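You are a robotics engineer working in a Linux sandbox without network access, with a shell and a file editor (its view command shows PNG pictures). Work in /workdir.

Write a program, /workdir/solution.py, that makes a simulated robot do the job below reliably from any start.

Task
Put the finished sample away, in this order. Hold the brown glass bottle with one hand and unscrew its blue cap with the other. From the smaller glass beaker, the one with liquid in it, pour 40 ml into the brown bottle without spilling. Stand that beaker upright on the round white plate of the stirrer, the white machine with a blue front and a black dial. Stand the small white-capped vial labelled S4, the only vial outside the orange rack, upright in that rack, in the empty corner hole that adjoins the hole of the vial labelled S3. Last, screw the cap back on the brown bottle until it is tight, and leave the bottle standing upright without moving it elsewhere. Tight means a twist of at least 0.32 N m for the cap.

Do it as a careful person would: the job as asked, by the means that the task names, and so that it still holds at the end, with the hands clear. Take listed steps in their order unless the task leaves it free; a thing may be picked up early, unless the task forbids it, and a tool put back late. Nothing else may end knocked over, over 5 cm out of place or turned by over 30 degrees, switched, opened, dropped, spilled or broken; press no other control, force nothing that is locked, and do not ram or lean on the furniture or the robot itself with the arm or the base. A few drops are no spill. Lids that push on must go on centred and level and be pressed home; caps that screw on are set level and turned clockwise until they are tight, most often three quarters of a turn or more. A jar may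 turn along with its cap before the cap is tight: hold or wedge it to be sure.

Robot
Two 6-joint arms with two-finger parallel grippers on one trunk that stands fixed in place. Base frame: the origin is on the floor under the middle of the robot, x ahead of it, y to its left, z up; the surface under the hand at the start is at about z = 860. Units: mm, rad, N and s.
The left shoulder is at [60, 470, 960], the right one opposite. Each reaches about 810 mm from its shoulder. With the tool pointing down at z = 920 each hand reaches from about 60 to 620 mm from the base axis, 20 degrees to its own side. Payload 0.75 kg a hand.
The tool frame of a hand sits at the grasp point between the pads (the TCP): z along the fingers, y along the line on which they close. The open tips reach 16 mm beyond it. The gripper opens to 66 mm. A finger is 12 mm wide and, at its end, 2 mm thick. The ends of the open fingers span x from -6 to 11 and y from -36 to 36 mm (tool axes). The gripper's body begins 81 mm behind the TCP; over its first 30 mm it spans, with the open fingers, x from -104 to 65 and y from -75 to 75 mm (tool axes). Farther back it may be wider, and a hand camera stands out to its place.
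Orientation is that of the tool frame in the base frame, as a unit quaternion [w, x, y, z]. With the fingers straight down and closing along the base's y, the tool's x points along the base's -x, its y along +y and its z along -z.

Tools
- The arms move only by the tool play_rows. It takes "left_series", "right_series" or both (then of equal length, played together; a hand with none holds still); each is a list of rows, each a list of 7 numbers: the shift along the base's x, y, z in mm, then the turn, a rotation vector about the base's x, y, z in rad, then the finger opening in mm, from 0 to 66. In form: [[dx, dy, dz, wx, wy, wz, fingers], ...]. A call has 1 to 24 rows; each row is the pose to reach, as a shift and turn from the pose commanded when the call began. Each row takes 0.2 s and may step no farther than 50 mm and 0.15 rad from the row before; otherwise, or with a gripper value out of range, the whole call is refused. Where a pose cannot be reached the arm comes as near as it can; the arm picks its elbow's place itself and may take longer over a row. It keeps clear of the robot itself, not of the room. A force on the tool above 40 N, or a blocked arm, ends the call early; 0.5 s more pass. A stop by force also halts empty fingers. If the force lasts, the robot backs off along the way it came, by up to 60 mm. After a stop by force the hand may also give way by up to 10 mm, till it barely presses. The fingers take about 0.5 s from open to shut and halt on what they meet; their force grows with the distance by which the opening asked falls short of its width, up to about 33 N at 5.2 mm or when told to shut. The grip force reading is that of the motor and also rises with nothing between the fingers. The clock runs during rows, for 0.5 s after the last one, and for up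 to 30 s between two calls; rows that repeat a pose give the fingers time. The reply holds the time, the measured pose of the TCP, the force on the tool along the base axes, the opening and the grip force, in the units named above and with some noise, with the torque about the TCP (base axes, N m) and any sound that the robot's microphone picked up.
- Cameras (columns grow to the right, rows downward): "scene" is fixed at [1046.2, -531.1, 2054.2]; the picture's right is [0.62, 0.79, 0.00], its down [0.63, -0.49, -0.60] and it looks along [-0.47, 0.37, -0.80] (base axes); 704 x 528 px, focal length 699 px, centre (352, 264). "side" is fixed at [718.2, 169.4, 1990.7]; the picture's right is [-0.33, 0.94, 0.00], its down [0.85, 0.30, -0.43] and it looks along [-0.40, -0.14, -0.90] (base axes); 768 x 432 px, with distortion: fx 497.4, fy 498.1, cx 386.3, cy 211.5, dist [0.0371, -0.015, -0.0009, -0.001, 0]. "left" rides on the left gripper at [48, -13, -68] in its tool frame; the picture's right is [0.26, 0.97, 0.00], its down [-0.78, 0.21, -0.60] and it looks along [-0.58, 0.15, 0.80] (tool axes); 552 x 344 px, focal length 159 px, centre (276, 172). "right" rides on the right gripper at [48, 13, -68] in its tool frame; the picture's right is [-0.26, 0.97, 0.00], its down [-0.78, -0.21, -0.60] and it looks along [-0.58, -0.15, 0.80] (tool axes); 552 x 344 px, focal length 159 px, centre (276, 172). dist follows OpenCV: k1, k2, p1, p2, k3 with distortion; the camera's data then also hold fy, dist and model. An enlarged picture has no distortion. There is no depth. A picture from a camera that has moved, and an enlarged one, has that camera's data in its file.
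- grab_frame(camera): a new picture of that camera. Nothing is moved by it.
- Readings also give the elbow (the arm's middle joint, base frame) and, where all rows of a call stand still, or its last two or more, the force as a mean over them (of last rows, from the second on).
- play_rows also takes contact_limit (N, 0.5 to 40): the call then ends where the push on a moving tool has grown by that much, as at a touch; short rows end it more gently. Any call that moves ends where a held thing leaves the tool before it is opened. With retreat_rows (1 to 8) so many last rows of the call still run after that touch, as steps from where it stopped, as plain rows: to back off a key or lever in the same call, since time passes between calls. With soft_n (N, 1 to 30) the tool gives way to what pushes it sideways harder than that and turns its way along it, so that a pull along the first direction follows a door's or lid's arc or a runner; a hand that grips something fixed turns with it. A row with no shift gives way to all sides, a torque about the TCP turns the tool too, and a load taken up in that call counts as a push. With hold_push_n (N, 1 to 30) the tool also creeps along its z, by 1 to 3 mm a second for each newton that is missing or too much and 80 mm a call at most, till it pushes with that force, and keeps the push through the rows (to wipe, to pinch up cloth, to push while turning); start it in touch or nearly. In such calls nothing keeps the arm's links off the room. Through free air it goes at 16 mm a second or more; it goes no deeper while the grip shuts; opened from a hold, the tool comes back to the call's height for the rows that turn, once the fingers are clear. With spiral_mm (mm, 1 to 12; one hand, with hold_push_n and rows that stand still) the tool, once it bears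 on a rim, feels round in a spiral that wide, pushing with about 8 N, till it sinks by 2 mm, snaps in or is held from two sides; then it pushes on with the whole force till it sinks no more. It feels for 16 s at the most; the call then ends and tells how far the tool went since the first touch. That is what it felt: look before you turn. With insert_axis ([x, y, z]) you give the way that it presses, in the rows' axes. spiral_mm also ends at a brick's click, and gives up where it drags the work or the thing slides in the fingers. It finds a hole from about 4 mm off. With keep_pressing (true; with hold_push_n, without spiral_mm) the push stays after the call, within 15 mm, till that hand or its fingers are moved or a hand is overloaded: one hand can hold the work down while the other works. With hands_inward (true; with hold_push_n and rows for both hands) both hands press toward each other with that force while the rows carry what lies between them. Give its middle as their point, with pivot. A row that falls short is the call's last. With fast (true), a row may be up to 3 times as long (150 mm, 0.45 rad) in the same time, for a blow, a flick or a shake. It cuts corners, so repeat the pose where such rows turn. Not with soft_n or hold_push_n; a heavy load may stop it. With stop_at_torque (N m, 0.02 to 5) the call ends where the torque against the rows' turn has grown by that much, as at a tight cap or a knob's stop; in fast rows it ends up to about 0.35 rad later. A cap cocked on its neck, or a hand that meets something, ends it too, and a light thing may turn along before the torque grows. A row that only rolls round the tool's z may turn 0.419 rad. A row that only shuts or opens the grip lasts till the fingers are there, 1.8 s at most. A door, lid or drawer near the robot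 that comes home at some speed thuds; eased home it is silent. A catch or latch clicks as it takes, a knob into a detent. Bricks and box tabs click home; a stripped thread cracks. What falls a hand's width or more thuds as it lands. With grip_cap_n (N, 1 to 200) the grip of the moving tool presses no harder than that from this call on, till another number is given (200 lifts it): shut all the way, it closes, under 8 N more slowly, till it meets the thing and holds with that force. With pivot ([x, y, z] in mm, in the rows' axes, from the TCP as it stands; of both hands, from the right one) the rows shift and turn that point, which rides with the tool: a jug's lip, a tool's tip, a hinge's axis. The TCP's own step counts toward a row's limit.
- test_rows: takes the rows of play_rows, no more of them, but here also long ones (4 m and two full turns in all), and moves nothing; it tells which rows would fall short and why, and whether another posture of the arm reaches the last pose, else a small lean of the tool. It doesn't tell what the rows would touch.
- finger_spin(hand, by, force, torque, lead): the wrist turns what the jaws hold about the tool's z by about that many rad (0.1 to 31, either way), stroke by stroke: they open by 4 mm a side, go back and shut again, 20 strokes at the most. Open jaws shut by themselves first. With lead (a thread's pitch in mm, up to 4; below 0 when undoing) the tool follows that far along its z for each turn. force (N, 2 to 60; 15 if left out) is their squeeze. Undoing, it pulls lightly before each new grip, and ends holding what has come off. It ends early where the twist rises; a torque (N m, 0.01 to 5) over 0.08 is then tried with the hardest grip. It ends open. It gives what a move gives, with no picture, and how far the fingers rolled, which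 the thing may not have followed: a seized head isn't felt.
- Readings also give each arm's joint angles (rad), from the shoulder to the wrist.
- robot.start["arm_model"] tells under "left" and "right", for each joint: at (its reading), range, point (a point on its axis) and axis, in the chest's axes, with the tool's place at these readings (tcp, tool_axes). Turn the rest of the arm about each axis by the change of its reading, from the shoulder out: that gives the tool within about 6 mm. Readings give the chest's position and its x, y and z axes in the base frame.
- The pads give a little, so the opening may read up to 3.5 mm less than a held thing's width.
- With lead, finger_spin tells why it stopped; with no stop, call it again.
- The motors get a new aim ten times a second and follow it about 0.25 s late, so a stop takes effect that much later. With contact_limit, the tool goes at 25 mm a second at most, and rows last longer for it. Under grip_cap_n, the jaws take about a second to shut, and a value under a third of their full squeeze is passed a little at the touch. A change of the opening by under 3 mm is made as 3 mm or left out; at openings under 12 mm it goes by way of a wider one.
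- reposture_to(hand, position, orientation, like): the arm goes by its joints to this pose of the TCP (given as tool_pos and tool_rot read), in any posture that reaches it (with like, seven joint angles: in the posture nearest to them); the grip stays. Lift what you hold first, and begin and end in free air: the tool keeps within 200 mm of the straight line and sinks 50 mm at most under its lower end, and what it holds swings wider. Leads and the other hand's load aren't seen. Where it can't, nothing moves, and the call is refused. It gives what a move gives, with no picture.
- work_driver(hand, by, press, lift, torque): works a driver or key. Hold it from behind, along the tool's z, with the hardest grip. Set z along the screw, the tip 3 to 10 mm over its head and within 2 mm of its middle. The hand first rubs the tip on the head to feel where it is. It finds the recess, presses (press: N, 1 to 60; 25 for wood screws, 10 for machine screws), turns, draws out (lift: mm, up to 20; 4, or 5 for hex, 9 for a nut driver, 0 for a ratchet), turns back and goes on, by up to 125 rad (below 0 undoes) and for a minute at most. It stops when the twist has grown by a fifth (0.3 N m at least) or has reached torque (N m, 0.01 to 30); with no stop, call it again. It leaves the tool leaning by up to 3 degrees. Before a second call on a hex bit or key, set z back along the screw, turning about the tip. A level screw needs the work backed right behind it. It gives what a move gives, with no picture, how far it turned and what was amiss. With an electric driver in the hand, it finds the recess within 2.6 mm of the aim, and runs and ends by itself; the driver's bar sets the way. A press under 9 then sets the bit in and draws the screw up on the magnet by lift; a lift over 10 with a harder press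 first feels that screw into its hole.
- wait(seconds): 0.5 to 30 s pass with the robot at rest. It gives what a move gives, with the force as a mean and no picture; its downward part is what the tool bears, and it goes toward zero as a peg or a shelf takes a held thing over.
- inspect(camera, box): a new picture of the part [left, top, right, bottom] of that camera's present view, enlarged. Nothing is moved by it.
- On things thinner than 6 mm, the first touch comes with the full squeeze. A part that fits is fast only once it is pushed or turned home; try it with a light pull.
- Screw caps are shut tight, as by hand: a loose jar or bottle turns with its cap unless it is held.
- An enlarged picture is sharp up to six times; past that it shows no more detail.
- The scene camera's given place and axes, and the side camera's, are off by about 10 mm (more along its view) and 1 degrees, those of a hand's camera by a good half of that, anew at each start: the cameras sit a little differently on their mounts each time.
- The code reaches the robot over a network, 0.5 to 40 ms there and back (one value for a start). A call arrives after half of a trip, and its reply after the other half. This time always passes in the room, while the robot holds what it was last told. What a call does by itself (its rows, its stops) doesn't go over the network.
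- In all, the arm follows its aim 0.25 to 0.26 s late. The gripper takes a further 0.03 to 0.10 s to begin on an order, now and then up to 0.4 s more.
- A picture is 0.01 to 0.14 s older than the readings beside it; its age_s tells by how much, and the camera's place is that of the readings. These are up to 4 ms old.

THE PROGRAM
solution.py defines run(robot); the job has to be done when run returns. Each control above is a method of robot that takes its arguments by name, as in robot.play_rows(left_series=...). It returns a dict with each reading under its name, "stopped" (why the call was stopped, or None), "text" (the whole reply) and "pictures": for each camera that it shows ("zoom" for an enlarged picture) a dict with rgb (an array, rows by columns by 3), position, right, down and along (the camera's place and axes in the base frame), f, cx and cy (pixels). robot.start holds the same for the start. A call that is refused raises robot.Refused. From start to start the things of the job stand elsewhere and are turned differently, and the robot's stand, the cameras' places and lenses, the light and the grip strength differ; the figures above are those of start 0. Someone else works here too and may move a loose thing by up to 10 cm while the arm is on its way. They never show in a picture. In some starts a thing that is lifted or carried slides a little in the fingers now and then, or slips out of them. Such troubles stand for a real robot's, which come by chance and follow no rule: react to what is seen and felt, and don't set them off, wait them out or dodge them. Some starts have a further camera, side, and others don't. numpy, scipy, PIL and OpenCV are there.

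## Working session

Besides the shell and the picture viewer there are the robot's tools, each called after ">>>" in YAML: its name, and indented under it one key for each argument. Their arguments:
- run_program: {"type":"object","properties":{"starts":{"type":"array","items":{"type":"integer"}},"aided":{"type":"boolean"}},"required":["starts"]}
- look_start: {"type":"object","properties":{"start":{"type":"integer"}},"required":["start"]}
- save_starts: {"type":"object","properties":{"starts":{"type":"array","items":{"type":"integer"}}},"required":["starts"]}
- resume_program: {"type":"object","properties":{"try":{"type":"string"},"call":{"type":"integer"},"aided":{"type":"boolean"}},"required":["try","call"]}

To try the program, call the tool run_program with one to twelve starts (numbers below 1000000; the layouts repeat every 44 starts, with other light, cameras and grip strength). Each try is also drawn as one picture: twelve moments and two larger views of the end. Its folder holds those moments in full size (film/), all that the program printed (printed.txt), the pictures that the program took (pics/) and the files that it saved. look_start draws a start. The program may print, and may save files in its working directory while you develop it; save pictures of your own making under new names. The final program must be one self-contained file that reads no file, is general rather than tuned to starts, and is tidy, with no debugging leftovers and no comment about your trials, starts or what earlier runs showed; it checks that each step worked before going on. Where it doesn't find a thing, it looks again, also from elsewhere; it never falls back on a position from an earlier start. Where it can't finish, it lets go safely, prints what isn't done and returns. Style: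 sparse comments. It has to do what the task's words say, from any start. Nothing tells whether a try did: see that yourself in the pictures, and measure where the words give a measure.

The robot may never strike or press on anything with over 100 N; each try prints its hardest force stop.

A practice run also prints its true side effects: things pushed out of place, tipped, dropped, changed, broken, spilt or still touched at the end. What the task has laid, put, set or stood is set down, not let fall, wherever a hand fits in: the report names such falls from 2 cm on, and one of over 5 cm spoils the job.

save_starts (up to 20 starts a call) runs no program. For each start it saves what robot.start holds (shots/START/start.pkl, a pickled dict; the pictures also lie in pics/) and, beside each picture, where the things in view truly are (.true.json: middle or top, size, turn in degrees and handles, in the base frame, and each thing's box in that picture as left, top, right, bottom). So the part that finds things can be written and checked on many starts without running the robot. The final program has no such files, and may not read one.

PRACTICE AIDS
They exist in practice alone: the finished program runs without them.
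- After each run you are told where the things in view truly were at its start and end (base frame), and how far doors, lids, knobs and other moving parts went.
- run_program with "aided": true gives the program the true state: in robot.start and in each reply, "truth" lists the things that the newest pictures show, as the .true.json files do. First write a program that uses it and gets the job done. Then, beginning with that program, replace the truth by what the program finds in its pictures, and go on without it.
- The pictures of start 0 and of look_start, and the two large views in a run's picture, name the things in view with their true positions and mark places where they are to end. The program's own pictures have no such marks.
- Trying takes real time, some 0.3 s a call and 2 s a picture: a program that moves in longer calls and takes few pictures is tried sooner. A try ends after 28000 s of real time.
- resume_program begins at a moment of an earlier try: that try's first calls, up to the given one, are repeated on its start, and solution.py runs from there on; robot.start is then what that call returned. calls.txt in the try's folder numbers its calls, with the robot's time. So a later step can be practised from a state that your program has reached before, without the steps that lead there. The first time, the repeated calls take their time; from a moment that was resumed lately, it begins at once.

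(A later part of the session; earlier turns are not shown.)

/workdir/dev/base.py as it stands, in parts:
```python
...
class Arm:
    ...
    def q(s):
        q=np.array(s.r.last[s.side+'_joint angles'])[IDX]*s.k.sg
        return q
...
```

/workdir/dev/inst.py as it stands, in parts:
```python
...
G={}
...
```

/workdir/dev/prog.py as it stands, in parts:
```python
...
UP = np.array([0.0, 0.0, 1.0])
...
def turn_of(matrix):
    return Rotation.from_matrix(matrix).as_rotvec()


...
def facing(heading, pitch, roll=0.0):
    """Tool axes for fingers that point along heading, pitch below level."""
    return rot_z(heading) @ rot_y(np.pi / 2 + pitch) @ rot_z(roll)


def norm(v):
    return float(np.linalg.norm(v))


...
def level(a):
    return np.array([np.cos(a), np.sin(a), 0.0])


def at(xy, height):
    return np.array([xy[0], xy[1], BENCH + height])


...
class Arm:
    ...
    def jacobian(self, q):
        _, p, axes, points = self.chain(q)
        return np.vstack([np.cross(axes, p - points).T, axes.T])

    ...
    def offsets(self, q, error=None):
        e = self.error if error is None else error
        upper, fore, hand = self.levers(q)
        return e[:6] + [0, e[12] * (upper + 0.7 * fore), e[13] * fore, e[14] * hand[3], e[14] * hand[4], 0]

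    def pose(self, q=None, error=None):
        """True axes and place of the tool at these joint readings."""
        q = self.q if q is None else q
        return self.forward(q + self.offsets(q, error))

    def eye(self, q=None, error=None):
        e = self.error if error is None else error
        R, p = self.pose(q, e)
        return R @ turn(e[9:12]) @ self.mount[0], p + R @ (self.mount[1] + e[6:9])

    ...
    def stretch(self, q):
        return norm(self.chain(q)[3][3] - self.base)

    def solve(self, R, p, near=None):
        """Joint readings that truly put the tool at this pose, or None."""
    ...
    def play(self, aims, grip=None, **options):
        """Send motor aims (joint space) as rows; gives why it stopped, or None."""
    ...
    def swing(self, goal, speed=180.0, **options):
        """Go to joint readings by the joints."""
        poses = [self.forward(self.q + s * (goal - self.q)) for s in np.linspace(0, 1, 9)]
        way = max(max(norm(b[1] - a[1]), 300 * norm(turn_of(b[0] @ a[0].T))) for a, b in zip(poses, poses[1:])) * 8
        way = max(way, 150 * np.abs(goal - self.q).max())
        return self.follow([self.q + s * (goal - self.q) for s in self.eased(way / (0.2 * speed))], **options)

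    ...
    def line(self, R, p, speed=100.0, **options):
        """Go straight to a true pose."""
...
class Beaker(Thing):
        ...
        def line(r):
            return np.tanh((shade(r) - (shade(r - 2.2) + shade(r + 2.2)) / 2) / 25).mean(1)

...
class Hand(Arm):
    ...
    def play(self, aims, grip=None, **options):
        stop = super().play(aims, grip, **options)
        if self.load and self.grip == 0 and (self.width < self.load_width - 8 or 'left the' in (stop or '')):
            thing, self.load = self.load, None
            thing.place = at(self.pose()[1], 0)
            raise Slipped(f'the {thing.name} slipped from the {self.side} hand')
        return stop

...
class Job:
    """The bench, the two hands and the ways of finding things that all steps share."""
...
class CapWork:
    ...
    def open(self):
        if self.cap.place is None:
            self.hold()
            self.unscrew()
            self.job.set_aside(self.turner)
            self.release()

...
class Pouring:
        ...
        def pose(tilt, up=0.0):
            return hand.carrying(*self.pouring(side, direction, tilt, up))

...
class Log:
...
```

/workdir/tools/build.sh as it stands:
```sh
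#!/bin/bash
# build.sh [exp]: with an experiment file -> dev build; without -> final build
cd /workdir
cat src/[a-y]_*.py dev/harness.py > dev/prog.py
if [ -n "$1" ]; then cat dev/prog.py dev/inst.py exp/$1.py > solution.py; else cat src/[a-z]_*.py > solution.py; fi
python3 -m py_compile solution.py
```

```bash
cd /workdir; cat src/b_survey.py; cat dev/dbg.py dev/fr1.py dev/t4.py; ls runs; df -h /workdir | tail -1
```

```text
class Bench:
    """Map of the bench top from the scene camera; hand pictures matched to it calibrate cameras and arms."""

    AREA = (240.0, 720.0, -620.0, 480.0)
    SCENE_SPREAD = [8, 8, 12, 0.015, 0.015, 0.015]
    JOINT_SPREAD = [0.02, 0.015, 0.015, 0.06, 0.05, 0.06]
    SAG_SPREAD = [0.004, 0.004, 0.006]
    # x, y towards the arm's side, height, swerve, pitch, roll
    TOUR = [(340, 330, 270, 0.0, 1.95, 0.0), (330, 190, 250, 0.2, 1.65, 1.3), (380, 150, 250, -0.2, 1.5, -1.4),
            (400, 60, 250, 0.0, 0.6, -2.6), (420, 0, 250, 0.3, 0.2, -1.9), (400, 100, 240, 0.0, 1.1, 0.0),
            (420, 20, 250, -0.3, 0.4, 1.9), (400, -100, 250, 0.15, 0.7, 2.9), (470, 80, 240, 0.15, 0.85, 2.9),
            (380, 250, 250, 0.2, 0.9, 2.6), (330, 420, 230, 0.1, 1.1, 2.8)]

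    def __init__(self, robot, arms):
        self.robot, self.arms = robot, arms
        self.given = View(robot.start['pictures']['scene'])
        self.error = np.zeros(6)
        self.sightings = []
        x0, x1, y0, y1 = self.AREA
        x, y = np.meshgrid(np.arange(x0, x1), np.arange(y0, y1), indexing='ij')
        self.grid = np.dstack([x, y, np.full_like(x, BENCH)])
        self.pixels = self.given.project(self.grid)

    def scene(self):
        return self.given.shifted(self.error)

    def zoom(self, target, radius):
        """An enlarged picture from the scene camera."""
        scene = self.scene()
        h, w = scene.rgb.shape[:2]
        box = box_round((target - scene.p) @ scene.R, radius, scene.f, scene.centre, w, h)
        return View(self.robot.inspect(camera='scene', box=box)['pictures']['zoom']).placed(scene.R, scene.p)

    def mosaic(self, scale=3):
        """The scene camera's view of the bench, put together from enlarged pictures."""
        view = self.scene()
        h, w = view.rgb.shape[:2]
        wanted = view.project(self.grid[30:400:20, 150:900:20].reshape(-1, 3))
        whole = self.robot.inspect(camera='scene', box=[0, 0, w, h])['pictures']['zoom']['rgb']
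        rgb = cv2.resize(whole, None, fx=scale, fy=scale, interpolation=cv2.INTER_CUBIC)
        view.f, view.centre = view.f * scale, view.centre * scale
        for i, j in np.ndindex(scale, scale):
            box = [i * w // scale, j * h // scale, -(-(i + 1) * w // scale), -(-(j + 1) * h // scale)]
            if np.all((wanted > box[:2]) & (wanted < box[2:]), axis=1).sum() < 8:
                continue
            tile = View(self.robot.inspect(camera='scene', box=box)['pictures']['zoom'])
            k = view.f / tile.f
            shift = view.centre - k * tile.centre + 0.5 * (k - 1)
            rgb = cv2.warpAffine(tile.rgb, np.array([[k, 0, shift[0]], [0, k, shift[1]]]), rgb.shape[1::-1],
                                 dst=rgb, borderMode=cv2.BORDER_TRANSPARENT)
        view.rgb = rgb
        return view

    def flatten(self, view):
        """Fine texture of the bench as seen from straight above at 1 mm a pixel, and where it is valid."""
        uv = view.project(self.grid)
        blur = ((self.grid - view.p) ** 2).sum(2) / (view.p[2] - BENCH) / view.f
        valid = view.inside(uv, 1) & (view.depth(self.grid) > 10) & (blur < 5)
        valid = cv2.erode(valid.astype(np.uint8), np.ones((9, 9), np.uint8))
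        grey = np.log(view.rgb.astype(np.float32).mean(2) + 8)
        flat = view.sample(cv2.GaussianBlur(grey, (0, 0), 0.5), uv)
        fine = cv2.GaussianBlur(flat, (0, 0), 1.2) - cv2.GaussianBlur(flat, (0, 0), 7)
        return np.clip(fine, -0.5, 0.3) * valid, valid

    def draw(self):
        self.overview = self.mosaic()
        self.map, valid = self.flatten(self.overview)
        grain = cv2.cornerMinEigenVal(cv2.GaussianBlur(self.map, (0, 0), 1), 15)
        grain *= cv2.erode(valid, np.ones((21, 21), np.uint8))
        peaks = (grain == cv2.dilate(grain, np.ones((17, 17), np.uint8))) & (grain > np.percentile(grain[valid > 0], 60))
        self.marks = np.argwhere(peaks)

    def match(self, view, half, reach, least):
        """Marks found again in a view: their numbers, pixels, weights (2 by 2) and scores."""
        flat, valid = self.flatten(view)
        pad = half + reach
        flat, drawn = np.pad(flat, pad), np.pad(self.map, pad)
        valid = cv2.dilate(valid, np.ones((reach, reach), np.uint8))
        found = []
        for n, (i, j) in enumerate(self.marks):
            if not valid[i, j]:
                continue
            patch = drawn[i + reach:i + pad + half + 1, j + reach:j + pad + half + 1]
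            s = cv2.matchTemplate(flat[i:i + 2 * pad + 1, j:j + 2 * pad + 1], patch, cv2.TM_CCOEFF_NORMED)
            a, b = np.unravel_index(s.argmax(), s.shape)
            if s[a, b] < least or min(a, b) < 1 or max(a, b) >= 2 * reach:
                continue
            s = s[a - 1:a + 2, b - 1:b + 2].astype(float)
            mixed = (s[2, 0] + s[0, 2] - s[0, 0] - s[2, 2]) / 4
            curve = np.array([[2 * s[1, 1] - s[0, 1] - s[2, 1], mixed], [mixed, 2 * s[1, 1] - s[1, 0] - s[1, 2]]])
            sharp, ways = np.linalg.eigh(curve)
            if sharp[0] < 1e-4:
                continue
            fine = np.linalg.solve(curve, [(s[2, 1] - s[0, 1]) / 2, (s[1, 2] - s[1, 0]) / 2])
            if np.abs(fine).max() < 1.5:
                place = self.grid[i, j] + [a - reach + fine[0], b - reach + fine[1], 0]
                found.append((n, view.project(place), (ways * np.sqrt(sharp / sharp[1])).T, s[1, 1]))
        return [np.array(column) for column in zip(*found)] if len(found) >= 6 else None

    def register(self, arm, view, reach):
        """Match a hand picture to the map and keep what fits one camera pose."""
        x, rng = np.zeros(6), np.random.default_rng(0)
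        spread = np.array([20, 20, 20, 0.07, 0.07, 0.07])
        for half, far, least, noise in ((32, reach, 0.4, 4), (22, 10, 0.55, 1.5), (16, 4, 0.65, 0.5)):
            found = self.match(view.shifted(x), half, far, least)
            if found is None:
                return False
            which, uv, weight, score = found
            places = self.grid[tuple(self.marks[which].T)]

            def misses(y):
                return np.einsum('nij,nj->ni', weight, (view.shifted(y).hit(uv) - places)[:, :2]).ravel()

            if half == 32:
                now = misses(x)
                J = np.array([misses(0.01 * d) - now for d in np.diag(spread)]).T * 100
                guesses = []
                for _ in range(300):
                    k = 2 * rng.choice(len(which), 3, replace=False)
                    A = J[np.r_[k, k + 1]]
                    y = np.linalg.solve(A.T @ A + 5 * np.eye(6), -A.T @ now[np.r_[k, k + 1]])
                    guesses.append((score @ np.exp(-((now + J @ y).reshape(-1, 2) ** 2).sum(1) / 32), y))
                x = max(guesses, key=lambda guess: guess[0])[1] * spread
            x = least_squares(lambda y: np.r_[misses(y) / noise, y / spread], x, loss='cauchy', x_scale=spread).x
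        good = np.linalg.norm(misses(x).reshape(-1, 2), axis=1) < 1.2
        if good.sum() < max(8, 0.6 * len(good)):
            return False
        self.sightings.append((arm, view, self.pixels[tuple(self.marks[which[good]].T)], uv[good], weight[good]))
        return True

    def adjust(self):
        """Fit the scene camera's and both arms' errors to all sightings; gives each sighting's misfit."""
        if not self.sightings:
            return []
        spread = np.concatenate([self.SCENE_SPREAD] + [np.r_[self.JOINT_SPREAD, a.camera_spread, self.SAG_SPREAD] for a in self.arms])
        prior = np.concatenate([np.zeros(6)] + [np.r_[np.zeros(6), a.camera_error, np.zeros(3)] for a in self.arms])
        part = {self.arms[0]: slice(6, 21), self.arms[1]: slice(21, 36)}

        def misses(x):
            scene = self.given.shifted(x[:6])
            return [np.einsum('nij,nj->ni', weight,
                              (view.placed(*arm.eye(view.q, x[part[arm]])).hit(uv) - scene.hit(pixels))[:, :2]).ravel()
                    for arm, view, pixels, uv, weight in self.sightings]

        x = np.r_[self.error, self.arms[0].error, self.arms[1].error]
        x = least_squares(lambda y: np.r_[softened(np.concatenate(misses(y)) / 1.2), (y - prior) / spread], x,
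                          x_scale=spread, max_nfev=8).x
        self.error = x[:6]
        scene = self.scene()
        self.grid = scene.hit(self.pixels)
        self.overview = self.overview.placed(scene.R, scene.p)
        for arm in self.arms:
            arm.error = x[part[arm]]
        return [float(np.sqrt(np.mean(m ** 2))) for m in misses(x)]

    def parking(self, arm):
        """Joint readings at which the arm is out of the way and hides least from the scene camera."""
        wanted, eye = self.grid[50:300:20, 200:800:20], self.scene().p
        places = [(abs(a), arm.solve(facing(a, 1.4), at(arm.base + 250 * level(a), 330)))
                  for a in np.sign(arm.base[1]) * np.arange(0, 1.8, 0.35)]
        return min(places, key=lambda place: arm.hides(eye, wanted, place[1]).mean() + 0.01 * place[0])[1]

    def tour(self, arm):
        """Joint readings from which a hand sees the bench from many sides."""
        side = np.sign(arm.base[1])
        stops = []
        for x, y, height, swerve, pitch, roll in self.TOUR:
            p = at((x, side * y), height)
            stops.append(arm.solve(facing(bearing(p - arm.base) + side * swerve, pitch, side * roll), p))
        return [q for q in stops if q is not None]

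    def calibrate(self, arm, views):
        """Find an arm's errors from its pictures."""
        sight_fingers(arm, views)
        for last_round in (False, True):
            for view in views:
                used = [s[1].q for s in self.sightings if s[0] is arm]
                if not any(q is view.q for q in used):
                    reach = 55 if len(used) < 3 else 12 if last_round else 25
                    if self.register(arm, view.placed(*arm.eye(view.q)), reach):
                        self.adjust()
            misfits = self.adjust()
            while max(misfits, default=0) > 1.5:
                del self.sightings[np.argmax(misfits)]
                misfits = self.adjust()
        return sum(s[0] is arm for s in self.sightings) >= 5


def softened(misses):
    return misses * np.sqrt(2 / (1 + np.sqrt(1 + misses ** 2)))


def sight_fingers(arm, views):
    """Find how the camera sits on the hand from the outline of the open fingers."""
    grey = np.percentile([view.rgb.mean(2) for view in views], 75, axis=0).astype(np.float32)
    grey = cv2.resize(grey, None, fx=3, fy=3, interpolation=cv2.INTER_CUBIC)
    dark = (grey < np.percentile(grey, [8, 65]).mean()).astype(np.uint8)
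    outside = cv2.distanceTransform(1 - dark, cv2.DIST_L2, 5) - cv2.distanceTransform(dark, cv2.DIST_L2, 5)
    outside = cv2.GaussianBlur(outside / 3, (0, 0), 3).astype(float)
    finger = np.vstack([np.linspace([2.1, 33, 15.5], [5.3, 33, 15.5], 3), np.linspace([-3.1, 33.6, 9.9], [-19.3, 38, -35], 9),
                        np.linspace([9.2, 37.7, 11.1], [14.7, 48.6, -15], 7)])
    outline, camera = np.vstack([finger, finger * [1, -1, 1]]), views[0].placed(*arm.mount)

    def misses(x):
        return map_coordinates(outside, (3 * camera.shifted(x).project(outline) - 0.5).T[::-1], order=1, mode='nearest')

    spread = np.array([6, 6, 6, 0.008, 0.008, 0.008])
    x = min((np.r_[3.0 * np.array(k) - 12, 0, 0, 0] for k in np.ndindex(9, 9, 9)), key=lambda x: np.abs(misses(x)).mean())
    x = least_squares(lambda y: np.r_[2 * misses(y), y / spread], x, x_scale=spread).x
    if misses(x).std() < 0.5:
        arm.error[6:12] = x
        arm.camera_error, arm.camera_spread = x, np.array([0.3, 0.3, 0.3, 0.003, 0.003, 0.003])
import sys; sys.path.insert(0,'/workdir/dev')
from prog import *
import prog, glob
def view(path):
    with open(path if path[0]=='/' else '/workdir/runs/'+path+'.vw','rb') as f:
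        u=prog._U(f); u.robot=None; v=u.load()[1]; v.signals={}; return v
def logs(run):
    out=[]
    with open('/workdir/runs/'+run+'/log.pkl','rb') as f:
        while True:
            try: out.append(pickle.load(f))
            except EOFError: return out
def circ(c,r,n=90):
    a=np.linspace(0,2*np.pi,n); return np.array(c)+r*np.c_[np.cos(a),np.sin(a),0*a]
def overlay(v,curves,scale=1,col=(255,0,0)):
    im=cv2.resize(v.rgb,None,fx=scale,fy=scale,interpolation=cv2.INTER_CUBIC).copy()
    for c in curves:
        for p in v.project(c)*scale-.5: 
            if abs(p).max()<5000: cv2.circle(im,(int(p[0]*16),int(p[1]*16)),10,col,-1,cv2.LINE_AA,4)
    return im
def show(ims,cols=3,w=640,out='/workdir/v/a.png'):
    ims=[cv2.resize(i,(w,int(i.shape[0]*w/i.shape[1])),interpolation=cv2.INTER_AREA) for i in ims]; h=max(i.shape[0] for i in ims)
    W=np.zeros((h*((len(ims)+cols-1)//cols),w*min(cols,len(ims)),3),np.uint8)
    for k,i in enumerate(ims): W[k//cols*h:k//cols*h+i.shape[0],k%cols*w:k%cols*w+w]=i if i.ndim==3 else i[...,None]
    cv2.imwrite(out,W[...,::-1])
DS=[2,3,5,11,13,14,16,19,25,31,35]
def data(s):
    b,L,R,D=restore(None,'020_start%d/data'%s); A={'left':L,'right':R}
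    def fresh(v): v.signals={}; return v
    for a,v in D['cal']: fresh(v)
    D['views']=[fresh(v.placed(*A[a].eye(v.q))) for a,v in D['cal']]+[fresh(b.overview)]
    for k in ('ks','br','bl','rack','vial','label'):
        if k in D: fresh(D[k])
    for v in D['k']: fresh(v)
    return b,L,R,D
def drawfit(v,edges,p,R=np.eye(3),reach=1.5,scale=1.5):
    im=cv2.resize(v.rgb,None,fx=scale,fy=scale,interpolation=cv2.INTER_CUBIC).copy(); place=lambda c:p+c@R.T
    def dots(uv,col,r):
        for q in uv*scale-.5:
            if abs(q).max()<5000: cv2.circle(im,(int(q[0]*16),int(q[1]*16)),r,col,-1,cv2.LINE_AA,4)
    for e in edges:
        dots(v.project(place(e.points(lambda c:v.project(place(c))))),(255,0,0),14)
        dots(e.seek(v,place,reach)[1],(0,255,0),14)
    return im
from dbg import *
class Rb: pass
def series(run,side):
    L=logs(run); r=Rb(); r.start=dict(L[0]['out']); 
    for c in r.start['pictures'].values(): c['rgb']=np.zeros((344,552,3),np.uint8)
    a=Arm(r,side); Rc,pc=a.forward(a.q); out=[]; aim=a.q.copy()
    def ik(R,p,q):
        for _ in range(8):
            Rn,pn=a.forward(q); J=a.jacobian(q); J[3:]*=200; q=q+np.linalg.solve(J.T@J+1e-2*np.eye(6),J.T@np.r_[p-pn,200*turn_of(R@Rn.T)])
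        return q
    for e in L[1:]:
        if e['call']!='play_rows' or side+'_series' not in e['kw']: continue
        o=e['out']; q0=a.q.copy(); a.read(o); row=np.array(e['kw'][side+'_series'][-1])
        Rc,pc=turn(row[3:6])@Rc,pc+row[:3]
        if o['stopped']: Rc,pc=a.forward(a.q)
        aim0=aim; aim=ik(Rc,pc,a.q.copy())
        out.append(dict(n=e['n'],q=a.q.copy(),dq=a.q-q0,lag=aim-a.q,daim=aim-aim0,sag=a.sag(a.q),lev=a.levers(a.q),rows=len(e['kw'][side+'_series']),stop=o['stopped'],F=np.array(o[side+'_ft_force']),w=a.width))
    return out
if __name__=='__main__':
    S=series(sys.argv[1],sys.argv[2])
    for s in S:
        if int(sys.argv[3])<=s['n']<=int(sys.argv[4]): print(s['n'],s['rows'],'daim',1e3*s['daim'][[0,1,2,4]],'dq',1e3*s['dq'][[0,1,2,4]],'lag',1e3*s['lag'][[0,1,2,4]],'sag',1e3*s['sag'][[1,2,4]],s['F'])
from dbg import *
run=sys.argv[1]; name=sys.argv[2]; a,b=map(int,sys.argv[3:5]); side=sys.argv[5] if len(sys.argv)>5 else 'right'
for e in logs(run):
    if a<=e['n']<=b:
        o=e['out']; T=[t for t in o.get('truth',[]) if t['name']==name]
        if side+'_tool_pos' in o: p=np.array(o[side+'_tool_pos']); R=Rotation.from_quat(np.roll(o[side+'_tool_rot'],-1)).as_matrix(); w=o[side+'_grip_width']; t=o['t']; gf=o[side+'_gripper_force']
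        if T: print(e['n'],e['call'][:7],'t',t,'w',w,gf,'tcp',p,'pitch%.1f'%np.degrees(np.arctan2(-R[2,2],-R[2,0])),'true',T[0]['centre'],'tilt',T[0]['tilt'],'yaw',T[0]['yaw'],'intool',R.T@(T[0]['centre']-p),[l for l in extra(o) if 'picture' not in l and 'truth' not in l][:2] if e['call']!='inspect' else '')
004_start5
005_start0
006_start0
006_start12
007_start12
008_start12
009_start12
010_start12
011_start12
012_start12
013_start12
014_start12
015_start12
016_start12
017_start12
018_start12
019_start12
020_start11
020_start13
020_start14
020_start16
020_start19
020_start2
020_start25
020_start3
020_start31
020_start35
020_start43
020_start5
021_start0
021_start12
021_start5
022_start0
022_start12
023_start0
023_start12
024_start102
024_start106
024_start119
024_start131
024_start88
024_start93
024_start94
024_start99
025_start1
025_start20
025_start22
025_start26
025_start7
025_start9
/dev/vda        252G  5.4G   76G   7% /
```

```bash
cd /workdir; for r in 024_start99 024_start102; do grep -n "seen_cap\|sink\|=====" runs/$r/log.txt | cut -c1-200 | sed -n '1,60p' | tail -32; done
```

```text
74:[225 t430] ===== 3 stand
81:[246 t462] Hand.sink 5.20 [21.6 10.8  9.5] T+0.01 [ 696.8 -116.9   72.7]
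83:[254 t475] ===== 4 stow
92:[276 t507] Hand.sink 1.59 [ 9.1 -6.7  3.4] T+0.10 [578.5 136.6  20.9]
93:[277 t509] Hand.sink 5.40 [-8.1  5.5  6. ] T+0.05 [579.6 134.2  11.7]
95:[285 t523] ===== 5 close
105:[314 t572] fit Cap seen_cap<refit<close sh 0.53 [425.4   2.7 139.4] moved [ 2.1  0.  -3.7] tilt3.1 err [-3.1  1.1  0.4]
106:[319 t576] fit Cap seen_cap<refit<close sh 0.56 [423.2   2.5 141.9] moved [-0.1 -0.2 -1.3] tilt3.4 err [-3.4  1.   0.9]
107:[320 t578] Hand.sink 6.27 [ 2.7 -0.7  2.4] T-0.06 [421.7   2.1 139.1]
108:[321 t580] Hand.sink 2.28 [-10.2  10.8  -8.5] T+0.07 [419.4   1.6 147.1]
109:[328 t585] fit Cap seen_cap<refit<close sh 0.53 [422.7   2.8 141.8] moved [-0.6  0.1 -1.3] tilt3.5 err [-3.9  1.3  0.8]
110:[329 t588] Hand.sink 6.30 [ 5.3 -6.3  4.1] T+0.05 [421.1   2.2 139.1]
111:[330 t589] Hand.sink 2.37 [-11.7  13.6 -10.6] T+0.07 [421.6   3.  147.2]
112:[337 t594] fit Cap seen_cap<refit<close sh 0.56 [424.    2.8 143.8] moved [0.6 0.1 0.7] tilt4.0 err [-3.7  0.4  0.8]
113:[338 t597] Hand.sink 6.26 [ 18.  -22.1  13.7] T+0.04 [422.6   2.1 139.1]
114:[339 t598] Hand.sink -0.04 [-5.8  8.8 -8.1] T+0.05 [422.    2.6 144.8]
115:[340 t598] fit Cap seen_cap<refit<close sh 0.57 [423.8   2.5 143.1] moved [ 0.4 -0.2 -0.1] tilt4.4 err [-4.   1.1  0.1]
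116:[341 t600] Hand.sink 6.74 [ 14.7 -19.   14.8] T+0.05 [421.7   2.7 139.6]
117:[342 t602] Hand.sink 1.95 [-13.7  16.2 -11.1] T+0.07 [421.1   3.4 146.8]
129:[346 t611] Hand.sink 5.86 [-11.   10.7  13.9] T-0.04 [354.1 249.    1.9]
139:[388 t679] fit Cap seen_cap<refit<close sh 0.51 [426.3   6.8 139. ] moved [ 1.8  2.3 -4. ] tilt1.4 err [-3.9  3.  -1. ]
140:[393 t683] fit Cap seen_cap<refit<close sh 0.53 [423.9   4.2 142.7] moved [-0.7 -0.4 -0.2] tilt1.7 err [-3.4  2.5 -2.3]
141:[400 t689] fit Cap seen_cap<refit<close sh 0.47 [425.1   4.4 140. ] moved [ 0.6 -0.1 -2.9] tilt2.0 err [-3.2  2.7 -3. ]
142:[401 t691] Hand.sink 2.37 [ 18.9 -22.5  12.5] T-0.04 [422.7   3.  136.3]
143:[402 t692] Hand.sink 12.40 [ 8.  -9.   9.8] T+0.04 [422.7   2.7 136.3]
144:[405 t694] fit Cap seen_cap<refit<close sh 0.61 [423.7   5.8 116.9] moved [-0.9  1.2 -4.1] tilt0.7 err [-3.2  2.9 -3.1]
147:[413 t708] fit Cap seen_cap<tighten<close sh 0.49 [424.5   7.  117.9] moved [-0.1  2.5 -1. ] tilt0.9 err [-2.7  4.2 -2.1]
150:[423 t726] fit Cap seen_cap<tighten<close sh 0.51 [424.    6.  114.5] moved [-0.6  1.4 -4.5] tilt2.2 err [-3.8  3.4 -4.5]
153:[430 t741] fit Cap seen_cap<tighten<close sh 0.40 [424.8   7.7 116.1] moved [ 0.2  3.2 -2.9] tilt1.9 err [-2.4  5.1 -1.9]
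156:[440 t757] fit Cap seen_cap<tighten<close sh 0.32 [425.6   9.9 118.3] moved [ 1.   5.4 -0.7] tilt1.5 err [-2.6  8.2  0.3]
159:[450 t775] fit Cap seen_cap<tighten<close sh 0.42 [424.8   7.9 114.5] moved [ 0.2  3.3 -4.5] tilt0.6 err [-2.3  6.  -2.5]
166:[464 t798] fit Cap seen_cap<close<run sh 0.51 [424.5   5.9 108.9] moved [-0.1  1.3 -8.1] tilt0.7 err [-1.4  4.1 -7.1]
1:[0 t0] ===== 0 survey
5:[55 t102] ===== 1 open
11:[73 t162] fit Cap seen_cap<unscrew<open sh 0.50 [357.3  28.6 116.1] moved [-2.  -2.6 -0.9] tilt0.7 err [-0.7  0.5  0.1]
27:[126 t258] Hand.sink -0.62 [-4.3  4.4 -9.8] T+0.02 [354.3  29.2 128.2]
28:[127 t258] fit Cap seen_cap<unscrew<open sh 0.56 [357.2  28.4 126.3] moved [-2.2 -2.8 -1.7] tilt1.4 err [ 0.3  1.2 -2.7]
29:[133 t270] Hand.sink 3.04 [-7.6  2.6  9.7] T+0.00 [357.2 250.8  -1. ]
30:[141 t284] ===== 2 pour
49:[175 t348] Hand.sink 5.71 [-5.5 -4.4  6.6] T-0.03 [ 428.4 -182.9    4. ]
67:[211 t413] Hand.sink 4.36 [-4.4 -1.8  9.9] T-0.16 [ 426.1 -183.1    2.6]
77:[222 t427] ===== 3 stand
84:[244 t460] Hand.sink 4.91 [21.1 12.3  6.4] T+0.03 [ 697.8 -118.2   72. ]
86:[251 t471] ===== 4 stow
95:[283 t528] Hand.sink 3.57 [-1.7  1.   4.6] T+0.05 [582.5 132.5  23. ]
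96:[284 t529] Hand.sink 1.46 [ 6.  -5.6  3.4] T+0.05 [580.6 133.9   7.9]
98:[292 t544] ===== 5 close
108:[324 t596] fit Cap seen_cap<refit<close sh 0.47 [361.2  25.9 140.4] moved [ 2.  -0.1 -3.8] tilt0.5 err [-0.9 -0.2 -3.6]
109:[331 t601] fit Cap seen_cap<refit<close sh 0.40 [360.   26.2 139.5] moved [ 0.8  0.2 -4.7] tilt1.1 err [-1.2  1.  -5.5]
110:[337 t606] fit Cap seen_cap<refit<close sh 0.38 [359.6  26.8 139.6] moved [ 0.4  0.9 -4.6] tilt1.3 err [-0.6  0.6 -8.4]
111:[343 t610] fit Cap seen_cap<refit<close sh 0.33 [360.   26.6 138.8] moved [ 0.8  0.6 -5.4] tilt2.9 err [ -0.5   1.2 -14.2]
112:[344 t613] Hand.sink -0.37 [ 6.7 -9.2  7.3] T-0.06 [356.2  24.8 146.9]
113:[345 t614] Hand.sink 0.15 [ 6.5 -9.6  7.2] T+0.02 [358.   26.3 137.4]
114:[348 t616] fit Cap seen_cap<refit<close sh 0.59 [357.7  26.7 120.7] moved [-1.5  0.7 -1.5] tilt0.5 err [-1.2  0.8  0.7]
117:[357 t632] fit Cap seen_cap<tighten<close sh 0.49 [358.2  27.2 120.3] moved [-1.   1.2 -0. ] tilt1.6 err [-2.7  1.5  0.2]
120:[366 t651] fit Cap seen_cap<tighten<close sh 0.57 [358.3  27.5 119. ] moved [-0.9  1.5 -1.3] tilt0.8 err [-2.7  2.7  1. ]
123:[377 t674] fit Cap seen_cap<tighten<close sh 0.53 [358.2  26.9 116.5] moved [-1.   0.9 -3.7] tilt1.4 err [-2.8  1.2 -0.5]
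136:[396 t701] fit Cap seen_cap<tighten<close sh 0.61 [358.2  27.2 111.4] moved [-1.   1.2 -8.8] tilt1.8 err [ 1.2 -0.4 -4.6]
153:[419 t726] fit Cap seen_cap<tighten<close sh 0.37 [358.   27.3 122.7] moved [-1.2  1.4  2.5] tilt1.0 err [-2.1  0.1  6.7]
159:[432 t743] fit Cap seen_cap<close<run sh 0.38 [359.3  29.2 123.7] moved [0.1 3.2 5.4] tilt1.0 err [-2.5  2.   7.7]
```

```bash
cd /workdir/dev; python3 fr1.py 024_start99 left 305 345 | cut -c1-200; python3 fr1.py 024_start99 right 305 345 | cut -c1-200
```

```text
306 8 daim [  -1.5 -113.9  -97.   189.9] dq [  -0.5 -103.8  -76.4  180.1] lag [  3.8 -14.2 -23.2   9. ] sag [15.1  4.2  1.9] [ -0.9   1.1 -10.5]
307 5 daim [   0.   -85.8 -129.6  210.2] dq [   0.2  -84.7 -131.4  215.1] lag [  3.6 -15.3 -21.4   4.1] sag [14.7  4.6  1.9] [ -1.5  -0.9 -10.3]
308 14 daim [ -265.9   842.6 -1325.1   507.7] dq [ -260.5   817.3 -1310.4   494.4] lag [ -1.8  10.  -36.1  17.4] sag [28.   4.7  1.9] [-19.2  25.1 -12.2]
310 2 daim [ -3.2 -13.7  58.1 -35.5] dq [ -2.5   6.3  43.  -30.9] lag [ -2.6 -10.1 -21.   12.9] sag [28.1  4.7  1.8] [ 14.6 -16.5   9.5]
311 2 daim [ -0.7   0.9 -25.   12.3] dq [ -3.7  -1.1 -18.4  10.4] lag [  0.4  -8.1 -27.6  14.8] sag [28.1  4.7  1.8] [-13.6  15.8  -9.9]
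312 2 daim [ 4.9 -0.7 18.4 -7.9] dq [ 1.4  1.  10.5 -9. ] lag [  3.9  -9.8 -19.7  16. ] sag [28.1  4.7  1.8] [ 12.4 -17.3   7.9]
313 2 daim [ 1.4  0.6 -5.7  7.3] dq [ 0.8 -0.4  4.3 -0.1] lag [  4.5  -8.7 -29.7  23.4] sag [28.1  4.7  1.8] [ 0.7 -1.6 -1.2]
315 2 daim [ -7.4 -25.8   2.7   3.9] dq [-0.3  0.  -4.  13. ] lag [ -2.6 -34.6 -23.   14.3] sag [28.1  4.7  1.8] [ 7.1 -7.2 -2.8]
316 2 daim [-2.  -5.2 -2.5 -4.9] dq [-2.2 -3.8 -7.6 -1.8] lag [ -2.4 -35.9 -17.9  11.2] sag [28.1  4.7  1.8] [ 18.6 -23.7   6.5]
317 2 daim [ 0.1 12.3  5.6 -1.1] dq [-0.2 -3.7  6.1 -4.2] lag [ -2.1 -19.9 -18.4  14.2] sag [28.   4.7  1.8] [ 13.4 -16.8   5.9]
318 2 daim [ 0.3  1.   7.5 -6.4] dq [-0.2  0.1 10.3 -6.9] lag [ -1.6 -19.  -21.1  14.8] sag [28.   4.7  1.8] [ 16.9 -21.3   8.5]
320 8 daim [  0.1  -0.3  39.4 -30.1] dq [ -2.4  -6.5  27.2 -24.1] lag [  0.9 -12.9  -8.9   8.8] sag [28.   4.7  1.8] [ 2.7 -0.7  2.4]
321 5 daim [  3.5  -4.2 -35.2  23.2] dq [  1.5  -1.  -24.8  23.9] lag [  2.8 -16.1 -19.3   8.2] sag [28.   4.7  1.8] [-10.2  10.8  -8.5]
322 2 daim [ 1.  -2.1 17.9 -8.6] dq [  0.7   0.6  17.  -12.2] lag [  3.  -18.7 -18.3  11.8] sag [28.   4.7  1.8] [ 15.1 -17.8   9.1]
323 2 daim [  0.2  -0.1 -17.2   7. ] dq [ -0.2  -1.6 -16.2  12.4] lag [  3.4 -17.3 -19.3   6.4] sag [27.9  4.7  1.8] [-12.1  15.2 -10.6]
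324 2 daim [  0.3  -1.3  19.2 -10.5] dq [  0.6   1.1  15.1 -14.3] lag [  3.1 -19.6 -15.1  10.2] sag [28.   4.7  1.8] [ 14.6 -19.8   9.6]
325 2 daim [ -0.3   0.5 -18.2   7.8] dq [ -0.   -1.1 -20.7  14.3] lag [  2.9 -18.  -12.7   3.7] sag [28.   4.7  1.9] [-8.   9.8 -7.3]
326 2 daim [ -0.3  -0.8  18.3 -10.4] dq [ -0.2   1.4  25.6 -21.2] lag [  2.7 -20.1 -20.   14.4] sag [28.   4.7  1.8] [ 16.8 -20.7   8.7]
327 2 daim [ -0.2   0.9 -18.7  13.1] dq [-0.1 -1.5 -6.7  9. ] lag [  2.6 -17.8 -32.   18.5] sag [28.   4.7  1.8] [-7.9  9.7 -9.9]
329 8 daim [  1.3  -1.7  52.3 -35.8] dq [  0.5 -10.2  34.3 -31.2] lag [  3.4  -9.2 -14.1  13.9] sag [27.9  4.7  1.9] [ 5.3 -6.3  4.1]
330 5 daim [  0.1  -6.8 -35.4  18.9] dq [  1.3  -0.8 -24.8  21.3] lag [  2.1 -15.2 -24.7  11.5] sag [27.9  4.7  1.9] [-11.7  13.6 -10.6]
331 2 daim [-5.  -3.  18.2 -8.6] dq [-1.4  0.1  2.2 -4. ] lag [ -1.4 -18.4  -8.7   6.9] sag [27.9  4.7  1.9] [ 15.1 -16.1   9.9]
332 2 daim [ 0.  -0.8  5.8 -4.2] dq [-0.4 -0.1 12.2 -8.8] lag [ -1.  -19.1 -15.1  11.5] sag [27.9  4.7  1.9] [ 15.2 -16.5   7.7]
333 2 daim [  4.9  -0.2 -16.    5.9] dq [ 0.5 -0.3 -1.8  1.5] lag [  3.5 -19.1 -29.2  15.8] sag [27.9  4.7  1.9] [-8.3  9.8 -9.6]
334 2 daim [ 0.4 -0.4  5.7 -6.8] dq [ 0.1  0.1 -1.5  0.3] lag [  3.8 -19.6 -22.    8.7] sag [27.9  4.7  1.9] [ 1.2 -2.7 -1.7]
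335 2 daim [0.2 0.  0.7 0.1] dq [ 0.2 -0.8 -2.4  2.1] lag [  3.8 -18.8 -18.9   6.8] sag [27.9  4.7  1.9] [-9.2  9.1 -8.2]
336 2 daim [-0.3 -0.5 -1.5 -0.2] dq [ 0.1  0.2 -1.4  0.3] lag [  3.5 -19.5 -19.    6.3] sag [27.9  4.7  1.9] [ 3.1 -5.2  0.5]
338 8 daim [  0.1  -0.6  47.2 -30.3] dq [  1.2  -9.1  39.2 -37.2] lag [  2.4 -11.  -11.   13.1] sag [27.9  4.8  1.9] [ 18.  -22.1  13.7]
339 5 daim [ -4.4  -6.  -36.4  21.9] dq [ -2.5  -2.  -15.4  15.7] lag [  0.5 -15.  -32.   19.3] sag [27.8  4.7  1.9] [-5.8  8.8 -8.1]
341 8 daim [  4.7  -4.1  55.5 -35. ] dq [  1.2  -3.9  24.  -19.1] lag [  4.  -15.3  -0.5   3.4] sag [27.8  4.8  1.9] [ 14.7 -19.   14.8]
342 5 daim [  0.3  -4.  -32.6  20.7] dq [  0.6  -1.8 -20.7  21.1] lag [  3.6 -17.4 -12.4   2.9] sag [27.7  4.7  1.9] [-13.7  16.2 -11.1]
343 6 daim [  -5.8 -171.7   67.1  103.7] dq [  -1.4 -158.6   71.3   85.5] lag [ -0.8 -30.5 -16.6  21.2] sag [25.4  4.7  2. ] [ 13.9 -15.4   5.9]
344 16 daim [ 273.3 -527.5 1278.7 -722.9] dq [ 265.8 -541.  1262.2 -698.1] lag [  6.6 -16.9  -0.   -3.7] sag [15.1  4.3  1.8] [10.9 -9.7 -0.5]
345 7 daim [  -5.1  109.6   63.1 -152.8] dq [  -1.5   77.2   70.5 -157.7] lag [ 3.1 15.5 -7.4  1.1] sag [15.4  4.   1.9] [ 3.9 -0.9  7.6]
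```

```bash
cd /workdir; cat > exp/n1.py <<'EOF'
def nudge(self,R,p,slack,tilt,point,mode):
    Rn, pn = self.pose()
    J = self.jacobian(self.q + self.offsets(self.q))
    J[:3] += np.cross(J[3:].T, Rn @ point).T
    scale = np.r_[slack, [tilt] * 3]
    A, b = J / scale[:, None], np.r_[p + R @ point - pn - Rn @ point, turn_of(R @ Rn.T)] / scale
    for free in ([0, 3, 4, 5], [0, 2, 3, 4, 5], [0, 1, 3, 4, 5], list(range(6))):
        step = np.zeros(6)
        step[free] = np.linalg.solve(A[:, free].T @ A[:, free] + 100 * np.eye(len(free)), A[:, free].T @ b)
        if norm(b - A @ step) < 0.8: break
    lag = np.where(np.abs(step) > 4e-4, np.sign(step) * self.PLAY, self.lag)
    lag[1:3] = np.where(step[1:3] == 0, 0.3 * self.lag[1:3], lag[1:3])
    q0=self.q.copy(); l0=self.lag.copy()
    if mode==0: self.play([self.q + s * step + lag for s in (0.5,1)])
    else:
        first=self.q+l0+0.7*(lag-l0); end=self.q+step+lag
        self.play([first+s*(end-first) for s in {1:(0,0.6,1),2:(0,0.4,0.7,0.9,1),3:(0,0.3,0.55,0.75,0.9,1,1,1)}[mode]])
    return step,self.q-q0,l0,self.lag.copy()
def run(robot):
    r=G['r']=Log(robot); job=Job(r); h=job.left; out=[]
    rng=np.random.default_rng(0)
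    for rad in (300,440,520):
        R=facing(-0.7,np.pi/2); p=at(h.base+rad*level(-0.7),170)
        h.swing(h.solve(R,p+30*UP)); h.line(R,p,50); print(rad,h.stretch(h.q))
        for mode in range(4):
            for k in range(8):
                goal=p+rng.uniform(-1,1,3)*[3,3,4]
                for t in range(3):
                    x=nudge(h,R,goal,[0.17,0.17,1.5],0.02,np.zeros(3),mode); miss=goal-h.pose()[1]
                    out.append((rad,mode,t,miss,*x))
    pickle.dump(out,open('out.pkl','wb'))
EOF
tools/build.sh n1
```

```text
(no output)
```

>>> run_program:
  starts: [0]

```text
start 0: the program ran to its end; ended at 423 s after 294 calls; force stops 0; side effects: none; picture: runs/026_start0/film.png
truly, at the start (base frame, mm): lab bottle middle [338.0, -192.0, 928.0], turned -178.0 degrees; small beaker middle [437.0, -277.0, 896.0], turned 143.0 degrees; stirrer plate top [700.0, -220.0, 930.0], turned -90.0 degrees; sample vial middle [400.0, 0.0, 888.0], turned -90.0 degrees; vial rack back third hole top [583.0, 34.0, 864.0], turned -87.0 degrees; cap middle [338.0, -192.0, 989.0], turned -178.0 degrees; fluorescence detector zero key middle [601.0, 540.0, 992.0], slid to -0.0 (shut 0.0, open 1.0); fluorescence detector ex key middle [600.0, 560.0, 999.0], slid to -0.0 (shut 0.0, open 1.0); fluorescence detector digit two key middle [599.0, 594.0, 999.0], slid to -0.0 (shut 0.0, open 1.0); fluorescence detector read key middle [601.0, 540.0, 961.0], slid to -0.0 (shut 0.0, open 1.0); fluorescence detector ok key middle [600.0, 568.0, 953.0], slid to -0.0 (shut 0.0, open 1.0); medium beaker middle [535.0, -210.0, 907.0], turned -70.0 degrees; sponge middle [525.0, -350.0, 873.0]; cell lid middle [694.0, 411.0, 1059.0], turned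 to -0.0 degrees (shut 0.0, open 120.0); measuring cylinder middle [540.0, -540.0, 985.0], turned -90.0 degrees; glass syringe middle [537.0, 274.0, 865.0], turned 86.0 degrees
truly, at the end (base frame, mm): lab bottle middle [338.0, -192.0, 928.0], turned -178.0 degrees; small beaker middle [437.0, -277.0, 896.0], turned 143.0 degrees; stirrer plate top [700.0, -220.0, 930.0], turned -90.0 degrees; sample vial middle [400.0, 0.0, 888.0], turned -90.0 degrees; vial rack back third hole top [583.0, 34.0, 864.0], turned -87.0 degrees; vial cap middle [537.0, 116.0, 918.0], turned -100.0 degrees; vial cap middle [539.0, 74.0, 918.0], turned -92.0 degrees; sample vial middle [537.0, 116.0, 892.0], turned -100.0 degrees; vial cap middle [541.0, 32.0, 918.0], turned -84.0 degrees; sample vial middle [539.0, 74.0, 892.0], turned -92.0 degrees; vial cap middle [581.0, 76.0, 918.0], turned -76.0 degrees; vial cap middle [400.0, 0.0, 914.0], turned -90.0 degrees; syringe plunger middle [531.0, 196.0, 865.0], slid to -0.0 (shut 0.0, open 60.0); sample vial middle [541.0, 32.0, 892.0], turned -84.0 degrees; sample vial middle [581.0, 76.0, 892.0], turned -76.0 degrees; vial rack middle [560.0, 75.0, 873.0], turned -87.0 degrees
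truly, parts that move: fluorescence detector zero key slides from 0 (shut) to 1 (open) mm: -0 at the start, -0 to -0 on the way, -0 at the end; fluorescence detector ex key slides from 0 (shut) to 1 (open) mm: -0 at the start, -0 to -0 on the way, -0 at the end; fluorescence detector digit two key slides from 0 (shut) to 1 (open) mm: -0 at the start, -0 to -0 on the way, -0 at the end; fluorescence detector read key slides from 0 (shut) to 1 (open) mm: -0 at the start, -0 to -0 on the way, -0 at the end; fluorescence detector ok key slides from 0 (shut) to 1 (open) mm: -0 at the start, -0 to -0 on the way, -0 at the end; cell lid turns from 0 (shut) to 120 (open) degrees: -0 at the start, -0 to -0 on the way, -0 at the end; syringe plunger slides from 0 (shut) to 60 (open) mm: -0 at the start, -0 to -0 on the way, -0 at the end
300 404.3438093710354
440 517.7525485465158
520 588.3890297233125
```

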